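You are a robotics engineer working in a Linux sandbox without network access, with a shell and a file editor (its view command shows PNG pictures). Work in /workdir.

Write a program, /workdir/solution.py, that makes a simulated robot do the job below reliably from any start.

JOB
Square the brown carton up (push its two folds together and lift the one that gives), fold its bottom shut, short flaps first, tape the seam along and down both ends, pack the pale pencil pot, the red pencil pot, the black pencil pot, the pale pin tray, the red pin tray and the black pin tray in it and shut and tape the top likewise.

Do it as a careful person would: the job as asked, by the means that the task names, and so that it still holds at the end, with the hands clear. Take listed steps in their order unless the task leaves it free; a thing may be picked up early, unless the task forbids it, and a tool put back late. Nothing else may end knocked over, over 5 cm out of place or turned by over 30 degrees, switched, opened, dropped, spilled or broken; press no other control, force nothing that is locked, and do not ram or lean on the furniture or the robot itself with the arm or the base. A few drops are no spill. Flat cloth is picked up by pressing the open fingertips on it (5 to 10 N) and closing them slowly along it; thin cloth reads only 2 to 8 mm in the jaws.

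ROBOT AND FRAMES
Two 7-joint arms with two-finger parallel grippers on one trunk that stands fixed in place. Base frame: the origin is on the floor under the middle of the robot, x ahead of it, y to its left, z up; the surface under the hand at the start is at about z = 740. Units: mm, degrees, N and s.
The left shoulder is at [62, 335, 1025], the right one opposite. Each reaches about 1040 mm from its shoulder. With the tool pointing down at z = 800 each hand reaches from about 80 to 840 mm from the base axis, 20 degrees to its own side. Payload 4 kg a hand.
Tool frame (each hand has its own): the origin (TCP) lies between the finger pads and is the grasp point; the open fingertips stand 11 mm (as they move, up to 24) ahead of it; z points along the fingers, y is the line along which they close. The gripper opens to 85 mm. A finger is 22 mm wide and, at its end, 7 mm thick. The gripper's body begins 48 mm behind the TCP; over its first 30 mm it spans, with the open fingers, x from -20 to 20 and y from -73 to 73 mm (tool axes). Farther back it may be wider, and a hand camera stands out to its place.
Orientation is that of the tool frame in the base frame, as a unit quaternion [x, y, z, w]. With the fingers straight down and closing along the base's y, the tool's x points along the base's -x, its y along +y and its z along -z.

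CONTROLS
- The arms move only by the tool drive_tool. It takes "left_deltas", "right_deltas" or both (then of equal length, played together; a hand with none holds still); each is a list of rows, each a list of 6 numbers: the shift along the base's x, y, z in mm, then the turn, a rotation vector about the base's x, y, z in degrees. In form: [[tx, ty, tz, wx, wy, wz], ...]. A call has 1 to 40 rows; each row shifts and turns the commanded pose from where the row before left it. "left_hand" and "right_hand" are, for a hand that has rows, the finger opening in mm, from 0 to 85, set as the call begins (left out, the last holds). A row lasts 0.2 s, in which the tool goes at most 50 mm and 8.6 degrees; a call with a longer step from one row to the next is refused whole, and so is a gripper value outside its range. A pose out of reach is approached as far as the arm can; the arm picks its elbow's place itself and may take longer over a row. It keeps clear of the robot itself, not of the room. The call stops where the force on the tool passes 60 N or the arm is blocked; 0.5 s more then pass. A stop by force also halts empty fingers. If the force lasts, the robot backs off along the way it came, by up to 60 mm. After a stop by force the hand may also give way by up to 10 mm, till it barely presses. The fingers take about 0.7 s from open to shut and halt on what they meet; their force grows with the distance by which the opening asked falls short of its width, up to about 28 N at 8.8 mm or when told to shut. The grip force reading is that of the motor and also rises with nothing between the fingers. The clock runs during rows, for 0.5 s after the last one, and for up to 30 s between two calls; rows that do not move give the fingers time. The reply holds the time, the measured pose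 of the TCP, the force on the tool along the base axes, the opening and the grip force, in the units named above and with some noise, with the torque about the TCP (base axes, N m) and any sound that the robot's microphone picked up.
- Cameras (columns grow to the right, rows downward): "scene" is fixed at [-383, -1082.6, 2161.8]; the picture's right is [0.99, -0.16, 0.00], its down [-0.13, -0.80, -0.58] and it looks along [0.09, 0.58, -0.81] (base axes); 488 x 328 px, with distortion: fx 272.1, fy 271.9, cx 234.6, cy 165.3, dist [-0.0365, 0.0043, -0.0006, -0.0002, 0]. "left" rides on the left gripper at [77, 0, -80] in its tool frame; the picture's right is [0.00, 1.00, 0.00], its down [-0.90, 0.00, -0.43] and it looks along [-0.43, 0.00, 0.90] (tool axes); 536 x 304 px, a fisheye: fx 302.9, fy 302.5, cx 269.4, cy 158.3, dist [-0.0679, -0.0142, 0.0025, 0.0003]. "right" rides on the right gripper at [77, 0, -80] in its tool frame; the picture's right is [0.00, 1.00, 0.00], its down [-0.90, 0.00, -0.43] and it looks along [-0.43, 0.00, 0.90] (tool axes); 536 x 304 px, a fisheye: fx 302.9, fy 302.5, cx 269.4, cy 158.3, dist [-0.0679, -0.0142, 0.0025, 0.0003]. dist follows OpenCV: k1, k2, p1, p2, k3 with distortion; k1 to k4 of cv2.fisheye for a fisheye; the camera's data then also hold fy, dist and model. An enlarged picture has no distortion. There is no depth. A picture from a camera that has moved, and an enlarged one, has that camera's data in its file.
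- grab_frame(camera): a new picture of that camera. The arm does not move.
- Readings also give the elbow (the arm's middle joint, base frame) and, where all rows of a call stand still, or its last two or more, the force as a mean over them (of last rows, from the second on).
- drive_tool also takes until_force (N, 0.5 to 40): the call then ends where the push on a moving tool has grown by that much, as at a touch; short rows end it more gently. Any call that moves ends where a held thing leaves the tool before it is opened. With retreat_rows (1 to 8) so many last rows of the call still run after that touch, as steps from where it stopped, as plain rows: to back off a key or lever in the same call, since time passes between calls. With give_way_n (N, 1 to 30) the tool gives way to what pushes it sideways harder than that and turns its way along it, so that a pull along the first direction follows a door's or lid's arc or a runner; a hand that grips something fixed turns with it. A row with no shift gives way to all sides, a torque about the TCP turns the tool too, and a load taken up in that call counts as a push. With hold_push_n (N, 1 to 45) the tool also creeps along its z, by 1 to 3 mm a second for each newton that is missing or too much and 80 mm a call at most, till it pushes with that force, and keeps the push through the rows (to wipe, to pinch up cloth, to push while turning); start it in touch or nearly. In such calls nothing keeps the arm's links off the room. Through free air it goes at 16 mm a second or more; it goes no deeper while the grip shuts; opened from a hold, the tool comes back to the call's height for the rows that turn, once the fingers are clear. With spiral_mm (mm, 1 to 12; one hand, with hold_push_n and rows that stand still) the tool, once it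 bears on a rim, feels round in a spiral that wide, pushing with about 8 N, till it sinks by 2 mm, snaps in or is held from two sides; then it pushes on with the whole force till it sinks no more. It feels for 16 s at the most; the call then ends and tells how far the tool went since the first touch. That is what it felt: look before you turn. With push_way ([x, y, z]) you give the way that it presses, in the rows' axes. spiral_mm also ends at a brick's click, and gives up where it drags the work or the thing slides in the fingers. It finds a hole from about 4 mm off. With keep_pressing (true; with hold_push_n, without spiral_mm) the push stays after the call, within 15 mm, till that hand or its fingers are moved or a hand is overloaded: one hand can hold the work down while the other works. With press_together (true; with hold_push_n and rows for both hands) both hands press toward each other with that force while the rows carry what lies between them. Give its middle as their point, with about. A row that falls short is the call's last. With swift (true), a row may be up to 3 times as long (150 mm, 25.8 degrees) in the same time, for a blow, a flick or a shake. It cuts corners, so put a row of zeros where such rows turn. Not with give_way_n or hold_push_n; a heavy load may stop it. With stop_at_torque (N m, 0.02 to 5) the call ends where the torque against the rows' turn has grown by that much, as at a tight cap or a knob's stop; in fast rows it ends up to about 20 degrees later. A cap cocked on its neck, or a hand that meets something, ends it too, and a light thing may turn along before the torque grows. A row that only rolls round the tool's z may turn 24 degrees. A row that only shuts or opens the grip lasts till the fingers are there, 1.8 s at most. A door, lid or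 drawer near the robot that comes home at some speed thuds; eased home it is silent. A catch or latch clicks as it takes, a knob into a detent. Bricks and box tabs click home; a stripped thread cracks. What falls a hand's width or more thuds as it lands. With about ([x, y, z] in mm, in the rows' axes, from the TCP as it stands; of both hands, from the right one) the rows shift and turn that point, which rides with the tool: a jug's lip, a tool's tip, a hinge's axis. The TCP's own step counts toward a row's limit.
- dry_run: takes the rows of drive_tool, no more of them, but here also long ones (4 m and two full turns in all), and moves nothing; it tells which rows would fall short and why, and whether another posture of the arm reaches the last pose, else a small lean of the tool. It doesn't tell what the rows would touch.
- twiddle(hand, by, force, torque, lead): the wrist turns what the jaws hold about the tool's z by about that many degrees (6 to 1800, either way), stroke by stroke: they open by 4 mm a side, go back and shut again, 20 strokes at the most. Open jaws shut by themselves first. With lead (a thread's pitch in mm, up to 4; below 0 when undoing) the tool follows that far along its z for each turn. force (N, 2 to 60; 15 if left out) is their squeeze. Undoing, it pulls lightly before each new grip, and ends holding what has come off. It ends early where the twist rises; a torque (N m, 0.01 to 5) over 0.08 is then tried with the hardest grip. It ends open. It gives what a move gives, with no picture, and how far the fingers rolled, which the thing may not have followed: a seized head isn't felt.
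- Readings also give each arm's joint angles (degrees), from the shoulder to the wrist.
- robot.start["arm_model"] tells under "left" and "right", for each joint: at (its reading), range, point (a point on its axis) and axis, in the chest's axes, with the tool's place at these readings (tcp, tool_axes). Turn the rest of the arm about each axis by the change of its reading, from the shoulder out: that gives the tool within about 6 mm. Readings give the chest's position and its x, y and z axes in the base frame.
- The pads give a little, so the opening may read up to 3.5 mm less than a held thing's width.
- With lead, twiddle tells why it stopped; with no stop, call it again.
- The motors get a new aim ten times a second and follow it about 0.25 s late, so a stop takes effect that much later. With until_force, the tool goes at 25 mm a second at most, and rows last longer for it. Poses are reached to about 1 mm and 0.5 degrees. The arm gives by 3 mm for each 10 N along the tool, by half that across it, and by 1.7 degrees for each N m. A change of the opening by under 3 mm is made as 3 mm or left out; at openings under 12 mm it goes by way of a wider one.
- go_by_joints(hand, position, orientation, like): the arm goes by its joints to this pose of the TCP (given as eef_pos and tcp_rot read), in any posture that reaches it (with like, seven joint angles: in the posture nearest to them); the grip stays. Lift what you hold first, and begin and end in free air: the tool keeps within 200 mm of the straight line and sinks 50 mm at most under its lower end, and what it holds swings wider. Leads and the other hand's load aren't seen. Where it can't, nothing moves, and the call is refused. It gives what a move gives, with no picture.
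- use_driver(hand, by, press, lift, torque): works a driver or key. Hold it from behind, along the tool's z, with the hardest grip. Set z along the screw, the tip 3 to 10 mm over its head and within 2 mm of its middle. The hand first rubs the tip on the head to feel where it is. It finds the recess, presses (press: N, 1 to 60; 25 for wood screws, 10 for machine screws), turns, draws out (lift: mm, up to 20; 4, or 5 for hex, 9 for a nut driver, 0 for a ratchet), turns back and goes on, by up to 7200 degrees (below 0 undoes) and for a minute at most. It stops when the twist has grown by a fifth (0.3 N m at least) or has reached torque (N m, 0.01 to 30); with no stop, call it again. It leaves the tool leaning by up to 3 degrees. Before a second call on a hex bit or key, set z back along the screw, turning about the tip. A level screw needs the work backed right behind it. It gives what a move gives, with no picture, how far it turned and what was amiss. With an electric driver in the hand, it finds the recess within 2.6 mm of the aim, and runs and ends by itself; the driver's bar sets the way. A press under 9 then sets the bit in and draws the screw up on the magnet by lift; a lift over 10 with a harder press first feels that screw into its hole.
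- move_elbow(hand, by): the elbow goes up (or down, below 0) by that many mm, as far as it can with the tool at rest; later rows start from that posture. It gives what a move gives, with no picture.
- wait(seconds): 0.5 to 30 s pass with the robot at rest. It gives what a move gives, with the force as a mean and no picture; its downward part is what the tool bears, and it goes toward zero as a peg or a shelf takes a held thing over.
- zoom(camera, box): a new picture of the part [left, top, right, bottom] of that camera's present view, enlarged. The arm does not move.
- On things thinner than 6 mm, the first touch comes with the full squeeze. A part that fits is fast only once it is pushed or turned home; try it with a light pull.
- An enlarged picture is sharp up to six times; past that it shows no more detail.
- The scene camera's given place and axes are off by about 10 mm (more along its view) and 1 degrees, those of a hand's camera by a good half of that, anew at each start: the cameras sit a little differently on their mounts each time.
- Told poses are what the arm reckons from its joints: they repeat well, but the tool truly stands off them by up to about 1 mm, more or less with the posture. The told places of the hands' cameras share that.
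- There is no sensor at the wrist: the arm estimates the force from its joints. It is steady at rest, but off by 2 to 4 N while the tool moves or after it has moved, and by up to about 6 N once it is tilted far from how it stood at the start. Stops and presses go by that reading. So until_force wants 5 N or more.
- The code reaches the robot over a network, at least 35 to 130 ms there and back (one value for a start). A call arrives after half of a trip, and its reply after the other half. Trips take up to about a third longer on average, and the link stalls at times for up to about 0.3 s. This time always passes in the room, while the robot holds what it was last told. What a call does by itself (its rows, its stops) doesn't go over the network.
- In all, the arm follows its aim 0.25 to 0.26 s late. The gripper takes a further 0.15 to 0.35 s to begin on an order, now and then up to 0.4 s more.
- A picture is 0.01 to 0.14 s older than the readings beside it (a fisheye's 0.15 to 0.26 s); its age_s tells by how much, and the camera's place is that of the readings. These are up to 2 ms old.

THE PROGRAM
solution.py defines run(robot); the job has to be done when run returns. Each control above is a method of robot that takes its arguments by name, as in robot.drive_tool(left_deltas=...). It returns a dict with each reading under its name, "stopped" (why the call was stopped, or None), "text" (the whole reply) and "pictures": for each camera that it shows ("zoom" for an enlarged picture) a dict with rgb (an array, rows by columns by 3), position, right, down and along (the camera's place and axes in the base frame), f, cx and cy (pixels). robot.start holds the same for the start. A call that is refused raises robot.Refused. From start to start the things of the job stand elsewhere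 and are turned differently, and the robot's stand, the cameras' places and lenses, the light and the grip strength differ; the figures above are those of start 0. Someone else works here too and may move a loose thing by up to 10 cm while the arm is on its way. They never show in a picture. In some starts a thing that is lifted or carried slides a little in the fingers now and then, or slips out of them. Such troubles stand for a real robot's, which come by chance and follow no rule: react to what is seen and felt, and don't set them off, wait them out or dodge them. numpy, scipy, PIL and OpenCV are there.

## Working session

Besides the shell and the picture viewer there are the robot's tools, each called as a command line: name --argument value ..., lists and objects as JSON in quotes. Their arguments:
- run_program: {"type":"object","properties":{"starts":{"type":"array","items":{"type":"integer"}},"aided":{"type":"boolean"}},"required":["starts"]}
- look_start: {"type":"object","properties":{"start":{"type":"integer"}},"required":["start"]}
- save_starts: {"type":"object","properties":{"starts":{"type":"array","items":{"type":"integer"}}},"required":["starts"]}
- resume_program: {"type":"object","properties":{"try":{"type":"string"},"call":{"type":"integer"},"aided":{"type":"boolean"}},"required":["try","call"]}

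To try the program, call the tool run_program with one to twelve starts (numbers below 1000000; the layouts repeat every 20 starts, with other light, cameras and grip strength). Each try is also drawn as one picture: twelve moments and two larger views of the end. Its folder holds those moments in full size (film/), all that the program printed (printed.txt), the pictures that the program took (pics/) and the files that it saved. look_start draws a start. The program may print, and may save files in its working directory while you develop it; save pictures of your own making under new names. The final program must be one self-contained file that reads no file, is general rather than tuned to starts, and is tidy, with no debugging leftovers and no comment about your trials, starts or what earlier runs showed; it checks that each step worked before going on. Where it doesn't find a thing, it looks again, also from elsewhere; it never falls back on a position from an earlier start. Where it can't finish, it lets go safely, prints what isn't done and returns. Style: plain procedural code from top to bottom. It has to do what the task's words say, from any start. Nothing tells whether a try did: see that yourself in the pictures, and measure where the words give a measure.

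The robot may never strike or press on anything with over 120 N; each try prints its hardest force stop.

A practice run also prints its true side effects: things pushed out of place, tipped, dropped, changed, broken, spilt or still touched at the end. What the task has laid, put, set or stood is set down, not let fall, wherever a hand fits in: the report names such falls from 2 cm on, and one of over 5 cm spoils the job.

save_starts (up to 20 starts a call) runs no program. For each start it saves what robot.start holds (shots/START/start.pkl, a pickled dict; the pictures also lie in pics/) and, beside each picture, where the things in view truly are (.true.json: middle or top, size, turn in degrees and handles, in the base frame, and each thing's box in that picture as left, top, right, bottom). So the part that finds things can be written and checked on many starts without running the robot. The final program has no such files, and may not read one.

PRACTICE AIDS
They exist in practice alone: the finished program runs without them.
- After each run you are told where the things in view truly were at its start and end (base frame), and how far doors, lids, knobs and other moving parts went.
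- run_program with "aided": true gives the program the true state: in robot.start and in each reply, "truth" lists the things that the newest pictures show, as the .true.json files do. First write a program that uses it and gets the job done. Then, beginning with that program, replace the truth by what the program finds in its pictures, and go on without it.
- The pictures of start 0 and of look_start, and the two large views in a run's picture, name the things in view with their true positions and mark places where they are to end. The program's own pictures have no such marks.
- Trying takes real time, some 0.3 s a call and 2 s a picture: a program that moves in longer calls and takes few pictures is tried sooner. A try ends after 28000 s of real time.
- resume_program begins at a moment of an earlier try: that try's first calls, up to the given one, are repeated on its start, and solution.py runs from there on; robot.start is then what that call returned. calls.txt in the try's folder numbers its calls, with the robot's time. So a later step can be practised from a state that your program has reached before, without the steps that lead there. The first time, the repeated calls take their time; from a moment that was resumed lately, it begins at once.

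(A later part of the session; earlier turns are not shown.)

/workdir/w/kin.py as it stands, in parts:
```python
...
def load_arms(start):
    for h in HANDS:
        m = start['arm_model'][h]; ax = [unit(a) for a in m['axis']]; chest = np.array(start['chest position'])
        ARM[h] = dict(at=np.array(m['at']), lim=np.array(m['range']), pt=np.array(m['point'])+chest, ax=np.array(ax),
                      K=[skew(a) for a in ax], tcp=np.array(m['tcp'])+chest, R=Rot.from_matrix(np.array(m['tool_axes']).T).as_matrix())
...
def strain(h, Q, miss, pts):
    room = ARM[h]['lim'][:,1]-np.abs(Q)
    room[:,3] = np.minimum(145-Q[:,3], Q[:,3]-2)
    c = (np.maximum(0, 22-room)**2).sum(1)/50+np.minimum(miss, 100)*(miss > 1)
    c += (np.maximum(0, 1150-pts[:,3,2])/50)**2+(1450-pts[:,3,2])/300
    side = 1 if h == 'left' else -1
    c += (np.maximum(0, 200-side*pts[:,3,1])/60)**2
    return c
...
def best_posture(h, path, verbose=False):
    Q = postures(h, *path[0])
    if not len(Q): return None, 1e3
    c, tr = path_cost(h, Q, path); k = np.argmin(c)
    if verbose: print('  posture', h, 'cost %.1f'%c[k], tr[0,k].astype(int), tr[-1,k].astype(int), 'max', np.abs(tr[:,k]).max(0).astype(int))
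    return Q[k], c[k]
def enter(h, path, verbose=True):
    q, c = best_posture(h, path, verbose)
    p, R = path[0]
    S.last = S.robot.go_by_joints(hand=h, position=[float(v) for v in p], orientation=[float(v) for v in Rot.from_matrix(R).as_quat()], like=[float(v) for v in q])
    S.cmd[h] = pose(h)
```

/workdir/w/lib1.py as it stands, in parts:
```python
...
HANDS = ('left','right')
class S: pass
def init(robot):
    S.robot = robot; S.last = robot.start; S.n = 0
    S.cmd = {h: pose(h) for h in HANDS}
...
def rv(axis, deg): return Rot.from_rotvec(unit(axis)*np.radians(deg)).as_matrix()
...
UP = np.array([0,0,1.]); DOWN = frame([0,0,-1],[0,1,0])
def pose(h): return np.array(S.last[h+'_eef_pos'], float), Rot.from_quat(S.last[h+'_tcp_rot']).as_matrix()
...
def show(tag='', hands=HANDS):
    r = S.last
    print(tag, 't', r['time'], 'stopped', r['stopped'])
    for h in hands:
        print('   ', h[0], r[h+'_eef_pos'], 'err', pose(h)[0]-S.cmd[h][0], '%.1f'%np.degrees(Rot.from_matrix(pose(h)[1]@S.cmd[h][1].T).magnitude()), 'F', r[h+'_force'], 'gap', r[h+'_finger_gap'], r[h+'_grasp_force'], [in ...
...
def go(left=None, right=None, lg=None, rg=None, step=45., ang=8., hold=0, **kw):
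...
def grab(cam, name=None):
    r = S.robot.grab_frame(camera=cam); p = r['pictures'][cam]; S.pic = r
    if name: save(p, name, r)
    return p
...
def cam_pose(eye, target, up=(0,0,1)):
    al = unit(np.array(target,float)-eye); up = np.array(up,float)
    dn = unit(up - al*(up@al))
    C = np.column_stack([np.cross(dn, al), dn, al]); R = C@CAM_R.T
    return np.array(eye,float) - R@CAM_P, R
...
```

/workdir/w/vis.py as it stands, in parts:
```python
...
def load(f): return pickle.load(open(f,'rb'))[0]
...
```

View /workdir/w/m.png

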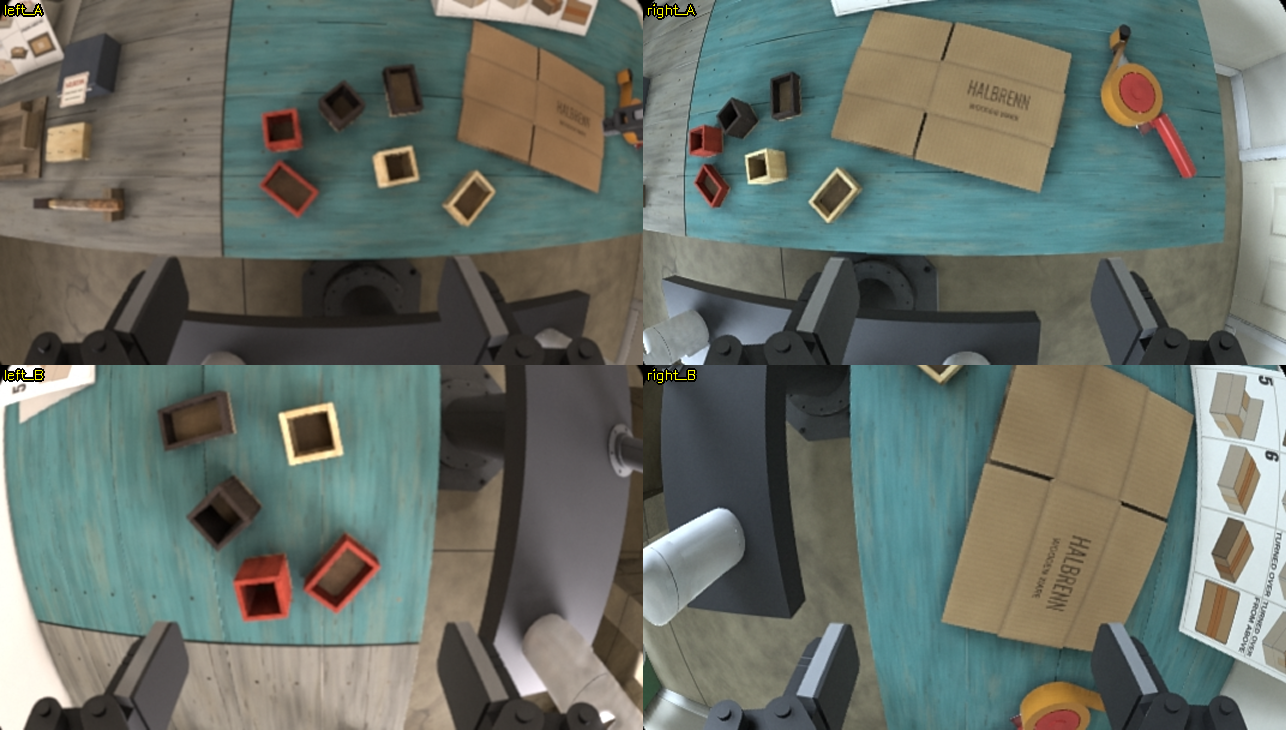

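```bash
cd /workdir; python3 - <<'EOF'
import pickle,glob,numpy as np
for s in range(10):
    T={}
    for f in glob.glob(f'/workdir/runs/016_start{s}/*_*.pkl'):
        p,r=pickle.load(open(f,'rb'))
        for t in r.get('truth',[]): T[t['name']]=t
    def g(n): 
        t=T.get(n); return '%4d %4d %4d'%(t['centre'][0],t['centre'][1],t['yaw']) if t else '      -       '
    print(s,'carton',g('brown carton'),'gun',g('red tape gun'),'leaf',g('leaflet'))
print({k:v for k,v in p.items() if k!='rgb'})
p,r=pickle.load(open('/workdir/runs/016_start9/left_A.pkl','rb')); print({k:v for k,v in p.items() if k!='rgb'})
print(T['red pin tray'],T['leaflet'] if 'leaflet' in T else 0, T['red tape gun'], T['brown carton'])
EOF
cat w/e5.py w/e6.py
```

```text
0 carton  473 -307 -105 gun       -        leaf  755 -371  -92
1 carton  588 -225 -105 gun       -        leaf  852 -272  -84
2 carton  504 -306 -107 gun       -        leaf       -       
3 carton  373 -155  -90 gun       -        leaf  707 -235  -90
4 carton  381  -76  -74 gun  524 -502   -1 leaf  732 -130  -83
5 carton  373  -55  -90 gun  392 -471   10 leaf  707 -135  -90
6 carton  554 -135 -114 gun       -        leaf  844 -201  -76
7 carton  349 -135  -73 gun       -        leaf  761 -166  -94
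8 carton  346 -215  -74 gun       -        leaf  689 -332  -90
9 carton  408  -76  -70 gun  483 -405   14 leaf       -       
{'position': array([ 430.1, -200.1, 1161. ]), 'right': array([1.0e+00, 3.0e-04, 4.6e-03]), 'down': array([-0.0015, -0.935 ,  0.3547]), 'along': array([ 0.0044, -0.3547, -0.9349]), 'f': 302.9, 'cx': 269.4, 'cy': 158.3, 'fy': 302.5, 'dist': array([-0.0679, -0.0142,  0.0025,  0.0003]), 'model': 'fisheye', 'age_s': 0.253}
{'position': array([ 400.1,  149.6, 1339.4]), 'right': array([-0.0059, -1.    , -0.0026]), 'down': array([-1.    ,  0.0059,  0.0066]), 'along': array([-0.0066,  0.0026, -1.    ]), 'f': 302.9, 'cx': 269.4, 'cy': 158.3, 'fy': 302.5, 'dist': array([-0.0679, -0.0142,  0.0025,  0.0003]), 'model': 'fisheye', 'age_s': 0.188}
{'name': 'red pin tray', 'centre': [361.0, 202.0, 757.0], 'size': [80.0, 52.0, 34.0], 'yaw': -169.0, 'tilt': 0, 'foot_top_z': [740.0, 774.0]} 0 {'name': 'red tape gun', 'centre': [483.0, -405.0, 769.0], 'size': [307.0, 125.0, 58.0], 'yaw': 14.0, 'tilt': 0, 'foot_top_z': [740.0, 798.0], 'handles': [[396.0, -444.0, 769.0]]} {'name': 'brown carton', 'centre': [408.0, -76.0, 742.0], 'size': [220.0, 96.0, 4.0], 'yaw': -70.0, 'tilt': 0, 'foot_top_z': [740.0, 743.0]}
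def run(robot):
    init(robot); load_arms(robot.start)
    c = truth()['carton']; yaw = c['yaw']
    u = np.array([cosd(yaw), sind(yaw), 0]); v = np.cross(UP, u)
    O = np.array(c['centre'])-110*u; O[2] = 740
    C = O+190*u+80*UP
    def P(a, b, z): return O+a*u+b*v+z*UP
    def tip(p, R, off=(-11,0,22.3)): return (p-R@np.array(off,float), R)
    def RL(t): return frame_zx(-UP*cosd(t)+u*sind(t), -u)
    def RR(t): return frame_zx(-UP*cosd(t)-u*sind(t), u)
    def tipat(h): p, R = pose(h); q = p+R@np.array([-11,0,22.3])-O; return np.array([q@u, q@v, q[2]])
    def rep(tag): print(tag, tipat('left'), tipat('right'), force('left'), force('right')); snap(tag, C, 230)
    def poses(t):
        s = np.interp(t, [2,10,25,60], [10,8,3,1])
        B = 220+np.interp(t, [10,70], [0,80])
        beta = max(0, t-82)*47/53
        tl = np.interp(t, [15,80,100], [6,15,28]); tr = np.interp(t, [30,80,135], [10,-15,0])
        over = np.interp(t, [25,60], [0,12])
        w = t-beta
        L = tip(P(B-220*cosd(beta)+s-3*sind(w),0,2.5+220*sind(beta)), RL(tl))
        Rr = tip(P(B+160*cosd(w)-s+3*sind(w),0,3.1+160*sind(w)), RR(tr), (-11,0,22.3-over))
        return L, Rr
    def arc(t0, t1):
        ps = [poses(t) for t in np.linspace(t0, t1, int(abs(t1-t0)/3)+2)]
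        go(left=[p[0] for p in ps], right=[p[1] for p in ps], hold=1)
    enter('left', [tip(P(-12,0,250),RL(6))]+[poses(t)[0] for t in (2,80,135)])
    enter('right', [tip(P(392,0,250),RR(10))]+[poses(t)[1] for t in (2,80,135)])
    go(left=tip(P(-12,0,15),RL(6)), right=tip(P(392,0,15),RR(10)), lg=50, rg=50, hold=2)
    go(left=tip(P(-12,0,2.5),RL(6)), right=tip(P(392,0,8.7),RR(10)), hold=2)
    go(left=tip(P(10,0,2.5),RL(6)), right=tip(P(370,0,8.7),RR(10)), step=3, hold=1)
    t0 = 2
    for t1 in (40, 82, 100, 120, 135, 138):
        arc(t0, t1); rep(f'arc{t1}'); t0 = t1
    wait(20); rep('held')
    for t1 in (120, 100, 85, 70, 60):
        arc(t0, t1); rep(f'back{t1}'); t0 = t1
def run(robot):
    init(robot); load_arms(robot.start)
    u = np.array([0,-1.,0]); v = np.cross(UP, u)
    O = np.array([373,-45,740.])
    C = O+190*u+80*UP
    c0 = np.array([375,-252.,740+81]); M0 = np.column_stack([u,UP,-v])
    c1 = c0.copy(); c1[2] = 740+129; c1[1] = -235
    F = flip_frames(c0, M0, c1, -90)
    def pp(h, f, gap, up=0): return pinch_pose(h, f[0]+up*UP, f[1], 20, 58, gap, (15,0), 10)
    ways = {h: [pp(h, f, -4) for f in F] for h in HANDS}
    for h in HANDS:
        enter(h, [pp(h, F[0], 50, 60), pp(h, F[0], 30)]+ways[h])
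    go(**{h: pp(h, F[0], 30) for h in HANDS}); snap('near', C)
    for gap in (10,4,0,-4):
        go(**{h: pp(h, F[0], gap) for h in HANDS}, step=8, hold=2); show(f'gap{gap}'); snap('pinch', C)
    go(**{h: ways[h][:5] for h in HANDS}, step=20, ang=5); show('mid'); snap('mid', C)
    go(**{h: ways[h][5:-1] for h in HANDS}, step=20, ang=5); show('end'); snap('end', C)
    go(**{h: ways[h][-1:] for h in HANDS}, step=8, hold=2); show('down'); snap('down', C)
    go(**{h: [pp(h, F[-1], 15), pp(h, F[-1], 60, 20)] for h in HANDS}, step=8); show('free'); snap('free', C)
    for t in S.pic['truth']: 
        if 'carton' in t['name']: print({k: t[k] for k in t if k in ('name','centre','pivot','now','top')})
```

```bash
cd /workdir; cat w/e7.py w/e8.py w/e9.py | grep -v -E "^\s*(def (rep|P|up)|init|u = |T = )"
```

```text
def run(robot):
    (pl, Rl), (pr, Rr) = pose('left'), pose('right')
    go(left=[(pl-60*u+20*UP,Rl),(pl-100*u+250*UP,Rl)], right=[(pr+60*u+20*UP,Rr),(pr+100*u+250*UP,Rr)], lg=0, rg=0)
    def RH(sg, t): return frame_zx(-UP*cosd(t)-sg*u*sind(t), v)
    def fl(h, b, r=66, gap=0):
        sg = -1 if h == 'left' else 1
        p = P(sg*(110-r*sind(b)+(3+gap)*cosd(b)), 0, -4+r*cosd(b)+(3+gap)*sind(b))
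        R = RH(sg, np.interp(b,[0,90,140],[35,25,15]))
        return tip_pose(p, R, (0,7*np.sign(R[:,1]@(-sg*u))*np.interp(b,[40,80],[1,-1]),24))
    for h in HANDS:
        sg = -1 if h == 'left' else 1
        enter(h, [tip_pose(P(sg*170,0,200), RH(sg,35), (0,0,24)), fl(h,0), fl(h,90)])
    go(**{h: [fl(h,0,110,25), fl(h,0,66,25), fl(h,0,66,6)] for h in HANDS}, hold=3); snap('near', T, 200)
    F0 = {h: force(h) for h in HANDS}
    def arc(b0, b1):
        go2(**{h: [fl(h,b) for b in np.linspace(b0,b1,int(abs(b1-b0)/8)+2)] for h in HANDS}, hold=3)
        print(b1, [(force(h)-F0[h]) for h in HANDS], [pose(h)[0]-S.cmd[h][0] for h in HANDS]); state('   live')
    b0 = 0
    for b in (20,40,60,80,95):
        arc(b0, b); b0 = b
    snap('b95', T, 200)
    for b in (80,60,40,20):
        arc(b0, b); b0 = b
    snap('b20', T, 200)
    for b in (95,120):
        arc(b0, b); b0 = b
    snap('b120', T, 200)
    arc(120, 20); snap('b20', T, 200)
def run(robot):
    RL = frame_zx(-UP*cosd(35)+u*sind(35), v); RR = frame_zx(-UP, v)
    outer = np.sign(RR[:,1]@u)
    def sl(b, r=62, gap=0): return touch_pose(*flap_point(T, -u, -25*v, b, np.interp(b,[40,90],[r,42]), gap, True), RL)
    def sr(b, r=64, gap=0): return touch_pose(*flap_point(T, u, 42*v, b, r, gap, True), RR, 85, outer)
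    def nl(b, r=64, gap=0): return touch_pose(*flap_point(T, -v, -75*u, b, r, gap), RL)
    def fr(b, r=64, gap=0): return touch_pose(*flap_point(T, v, 45*u, b, r, gap), RR, 85)
    go(left=[up(pose('left'),80), sl(0,130,20)], right=[up(pose('right'),80), sr(0,130,20)], rg=85, hold=2)
    go(left=sl(0,62,20), right=sr(0,64,20)); snap('near', T, 200)
    go2(left=[sl(b) for b in (0,10,20,30,42,54,66,78,90,95,95)], right=[sr(b) for b in (0,10,20,30,40,50,60,70,80,88,95)], step=15, hold=1); show('short'); snap('short', T, 200)
    go(left=[up(sl(95),30), sl(30,110,20), up(nl(0,64,25),50), nl(0,64,25)], hold=1); snap('N0', T, 200)
    for b0, b1 in ((0,45),(45,91)):
        go2(left=[nl(b) for b in np.linspace(b0,b1,6)], step=15, hold=2); show(f'N{b1}'); snap(f'N{b1}', T, 200)
    go2(right=[up(sr(95),110), up(fr(0,64,25),50), fr(0,64,25)], hold=1); snap('F0', T, 200)
    for b0, b1 in ((0,45),(45,91)):
        go2(right=[fr(b) for b in np.linspace(b0,b1,6)], step=15, hold=2); show(f'F{b1}'); snap(f'F{b1}', T, 200)
    go2(left=up(nl(91),-5), right=up(fr(91),-5), step=3, hold=3); show('press'); state('press')
    go2(left=[nl(b) for b in (80,60,40)]+[up(nl(30),100)], right=[fr(b) for b in (80,60,40)]+[up(fr(30),100)], step=20); snap('free', T, 200)
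    go(right=cam_pose(P(260,0,200), T, up=u*-1+UP*0)); zoom_at('right', T, 150, 's20'); state('free', S.pic)
def run(robot):
    RL = frame_zx(-UP*cosd(35)+u*sind(35), v); RR = frame_zx(-UP, v)
    def pr(b): return np.interp(b, [0,30,70], [3,2.5,0])
    def bk(b): return np.interp(b, [0,60,90], [3,3,18])
    def nl(b): return edge_pose(T, -v, -68*u, b, RL, 0, pr(b), bk(b))
    def fr(b): return edge_pose(T, v, 45*u, b, RR, 85, pr(b), bk(b))
    go(left=[up(pose('left'),40), up(nl(0),20)], hold=1); snap('N0', T, 200)
    go(left=nl(0), step=4, hold=2); rep('N0')
    for b0, b1 in ((0,15),(15,30),(30,50),(50,70),(70,91)):
        go2(left=[nl(b) for b in np.linspace(b0,b1,4)[1:]], step=8, hold=2); rep(f'N{b1}')
    snap('N', T, 200)
    go2(right=[up(pose('right'),110), up(fr(0),20)], hold=1); snap('F0', T, 200)
    go(right=fr(0), step=4, hold=2); rep('F0')
    for b0, b1 in ((0,15),(15,30),(30,50),(50,70),(70,91)):
        go2(right=[fr(b) for b in np.linspace(b0,b1,4)[1:]], step=8, hold=2); rep(f'F{b1}')
    snap('F', T, 200)
    go2(left=up(nl(91),-4), right=up(fr(91),-4), step=3, hold=3); rep('press')
    go2(left=up(nl(91),120), right=up(fr(91),120), step=10); snap('free', T, 200)
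```

```bash
cd /workdir; cat > w/e19.py <<'EOF'
def run(robot):
    init(robot); load_arms(robot.start)
    pickle.dump(robot.start, open('start.pkl','wb'))
    def view(h, eye, target, roll):
        sg = 1 if h == 'left' else -1; y0 = 120 if h == 'left' else -380
        return cam_pose(np.array([eye[0], y0+sg*eye[1], eye[2]], float), [target[0], y0+sg*target[1], 740], up=rv(UP, -sg*roll)@[-1,0,0])
    V = [((450,0,1340),(470,0),0), ((380,0,1110),(480,-60),0), ((450,80,1130),(450,-80),90), ((540,20,1150),(440,-40),170)]
    for h in HANDS: enter(h, [view(h,*v) for v in V])
    for i, v in enumerate(V):
        go(**{h: view(h,*v) for h in HANDS}, hold=2); show(str(i))
        for h in HANDS: grab(h, f'{h}_{i}')
EOF
cat w/lib1.py w/kin.py w/e19.py > solution.py; python3 - <<'EOF'
exec(open('/workdir/solution.py').read())
d=pickle.load(open('/workdir/shots/3/start.pkl','rb')); load_arms(d)
def view(h, eye, target, roll):
    sg = 1 if h == 'left' else -1; y0 = 120 if h == 'left' else -380
    return cam_pose(np.array([eye[0], y0+sg*eye[1], eye[2]], float), [target[0], y0+sg*target[1], 740], up=rv(UP, -sg*roll)@[-1,0,0])
V = [((450,0,1340),(470,0),0), ((380,0,1110),(480,-60),0), ((450,80,1130),(450,-80),90), ((540,20,1150),(440,-40),170)]
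for h in HANDS:
    best_posture(h,[view(h,*v) for v in V],True); print([view(h,*v)[0] for v in V])
EOF
```

```text
  posture left cost 64.8 [ -27   19 -101   77   45   94  -64] [  14   70 -103   -4   76  141  144] max [ 60  84 120 139  89 141 144]
[array([ 418.4,  120. , 1233.5]), array([ 373.2,  102.3, 1000.6]), array([ 450. ,  192.5, 1019.2]), array([ 548.9,  130.2, 1039.8])]
  posture right cost 70.6 [ -19  -11   -4   88  171  -76 -164] [  -9   68   36    1  135 -149   -3] max [ 23  68  86 144 171 149 164]
[array([ 418.4, -380. , 1233.5]), array([ 373.2, -362.3, 1000.6]), array([ 450. , -452.5, 1019.2]), array([ 548.9, -390.2, 1039.8])]
```

```bash
cd /workdir; python3 - <<'EOF'
exec(open('/workdir/solution.py').read())
d=pickle.load(open('/workdir/shots/3/start.pkl','rb')); load_arms(d)
def view(h, eye, target, roll):
    sg = 1 if h == 'left' else -1; y0 = 120 if h == 'left' else -380
    return cam_pose(np.array([eye[0], y0+sg*eye[1], eye[2]], float), [target[0], y0+sg*target[1], 740], up=rv(UP, -sg*roll)@[-1,0,0])
for V in ([((450,0,1340),(470,0),0), ((400,0,1130),(460,-60),0), ((450,-60,1130),(450,20),60), ((400,0,1150),(520,0),150)],
  [((450,0,1340),(470,0),0), ((400,0,1130),(460,-60),0), ((450,60,1130),(450,-60),-70), ((380,0,1150),(520,0),-150)],
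  [((400,-60,1130),(460,40),70),((450,0,1340),(470,0),0),  ((420,60,1130),(460,-80),-80)]):
  for h in HANDS:
    best_posture(h,[view(h,*v) for v in V],True); print([round(best_posture(h,[view(h,*v)])[1],1) for v in V], [view(h,*v)[0] for v in V])
EOF
```

```text
  posture left cost 0.1 [ 17   0 -26  78  18  81 -43] [ -3  21 -28  81  -3  79 128] max [ 17  21  33 125  35  81 128]
[np.float64(0.0), np.float64(0.1), np.float64(0.0), np.float64(0.1)] [array([ 418.4,  120. , 1233.5]), array([ 381.1,  103.4, 1021.9]), array([ 432.2,  110.8, 1032.9]), array([ 458.4,  138.1, 1057.3])]
  posture right cost 2.4 [-156   12 -150   87    3   75    7] [-59  43 -85  80  29  94 129] max [156  43 150 133  29  94 129]
[np.float64(0.0), np.float64(2.4), np.float64(0.0), np.float64(0.2)] [array([ 418.4, -380. , 1233.5]), array([ 381.1, -363.4, 1021.9]), array([ 432.2, -370.8, 1032.9]), array([ 458.4, -398.1, 1057.3])]
  posture left cost 0.5 [ -27   19 -101   77 -134  -94  115] [  16   30  -36   70 -156  -96  -21] max [ 42  30 111 124 156  96 115]
[np.float64(0.0), np.float64(0.1), np.float64(0.1), np.float64(0.4)] [array([ 418.4,  120. , 1233.5]), array([ 381.1,  103.4, 1021.9]), array([ 437.5,  117.7, 1039. ]), array([ 442.4,  101.7, 1060. ])]
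  posture right cost 2.4 [-115   20 -131   87   21   79  -12] [-129  -25 -108   88  -11   81 -129] max [136  31 134 133  31  81 129]
[np.float64(0.0), np.float64(2.4), np.float64(0.0), np.float64(0.1)] [array([ 418.4, -380. , 1233.5]), array([ 381.1, -363.4, 1021.9]), array([ 437.5, -377.7, 1039. ]), array([ 442.4, -361.7, 1060. ])]
  posture left cost 0.0 [ 48   0  16 111   0  47  39] [  48   12   12   94    8   68 -119] max [ 50  12  16 111  19  81 119]
[np.float64(0.0), np.float64(0.0), np.float64(0.0)] [array([ 402.4,  117.8, 1035.2]), array([ 418.4,  120. , 1233.5]), array([ 422.6,  112.1, 1042.2])]
  posture right cost 0.0 [-14  -2   7 115 -18  56 102] [-29   2 -27 106   7  61 -81] max [ 30  11  27 115  18  76 102]
[np.float64(0.0), np.float64(0.0), np.float64(0.0)] [array([ 402.4, -377.8, 1035.2]), array([ 418.4, -380. , 1233.5]), array([ 422.6, -372.1, 1042.2])]
```

```bash
cd /workdir; python3 - <<'EOF'
s=open('w/e19.py').read()
i=s.index('    V = '); j=s.index('\n',i)
s=s[:i]+"    V = [((420,-60,1150),(480,40),70), ((470,0,1340),(490,0),0), ((440,60,1150),(480,-80),-80), ((460,0,1130),(420,-70),0)]"+s[j:]
s=s.replace("show(str(i))","print(i, [round(float(np.linalg.norm(pose(h)[0]-S.cmd[h][0]))) for h in HANDS], S.last['stopped'] or '', end=' ')").replace("for v in V])","for v in V], False)")
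open('w/e19.py','w').write(s)
s=open('w/kin.py').read()
s=s.replace("    side = 1 if h == 'left' else -1\n    c += (np.max","    c += (Q[:,2]/120)**2\n    side = 1 if h == 'left' else -1\n    c += (np.max")
open('w/kin.py','w').write(s)
EOF
cat w/lib1.py w/kin.py w/e19.py > solution.py
```

```text
(no output)
```

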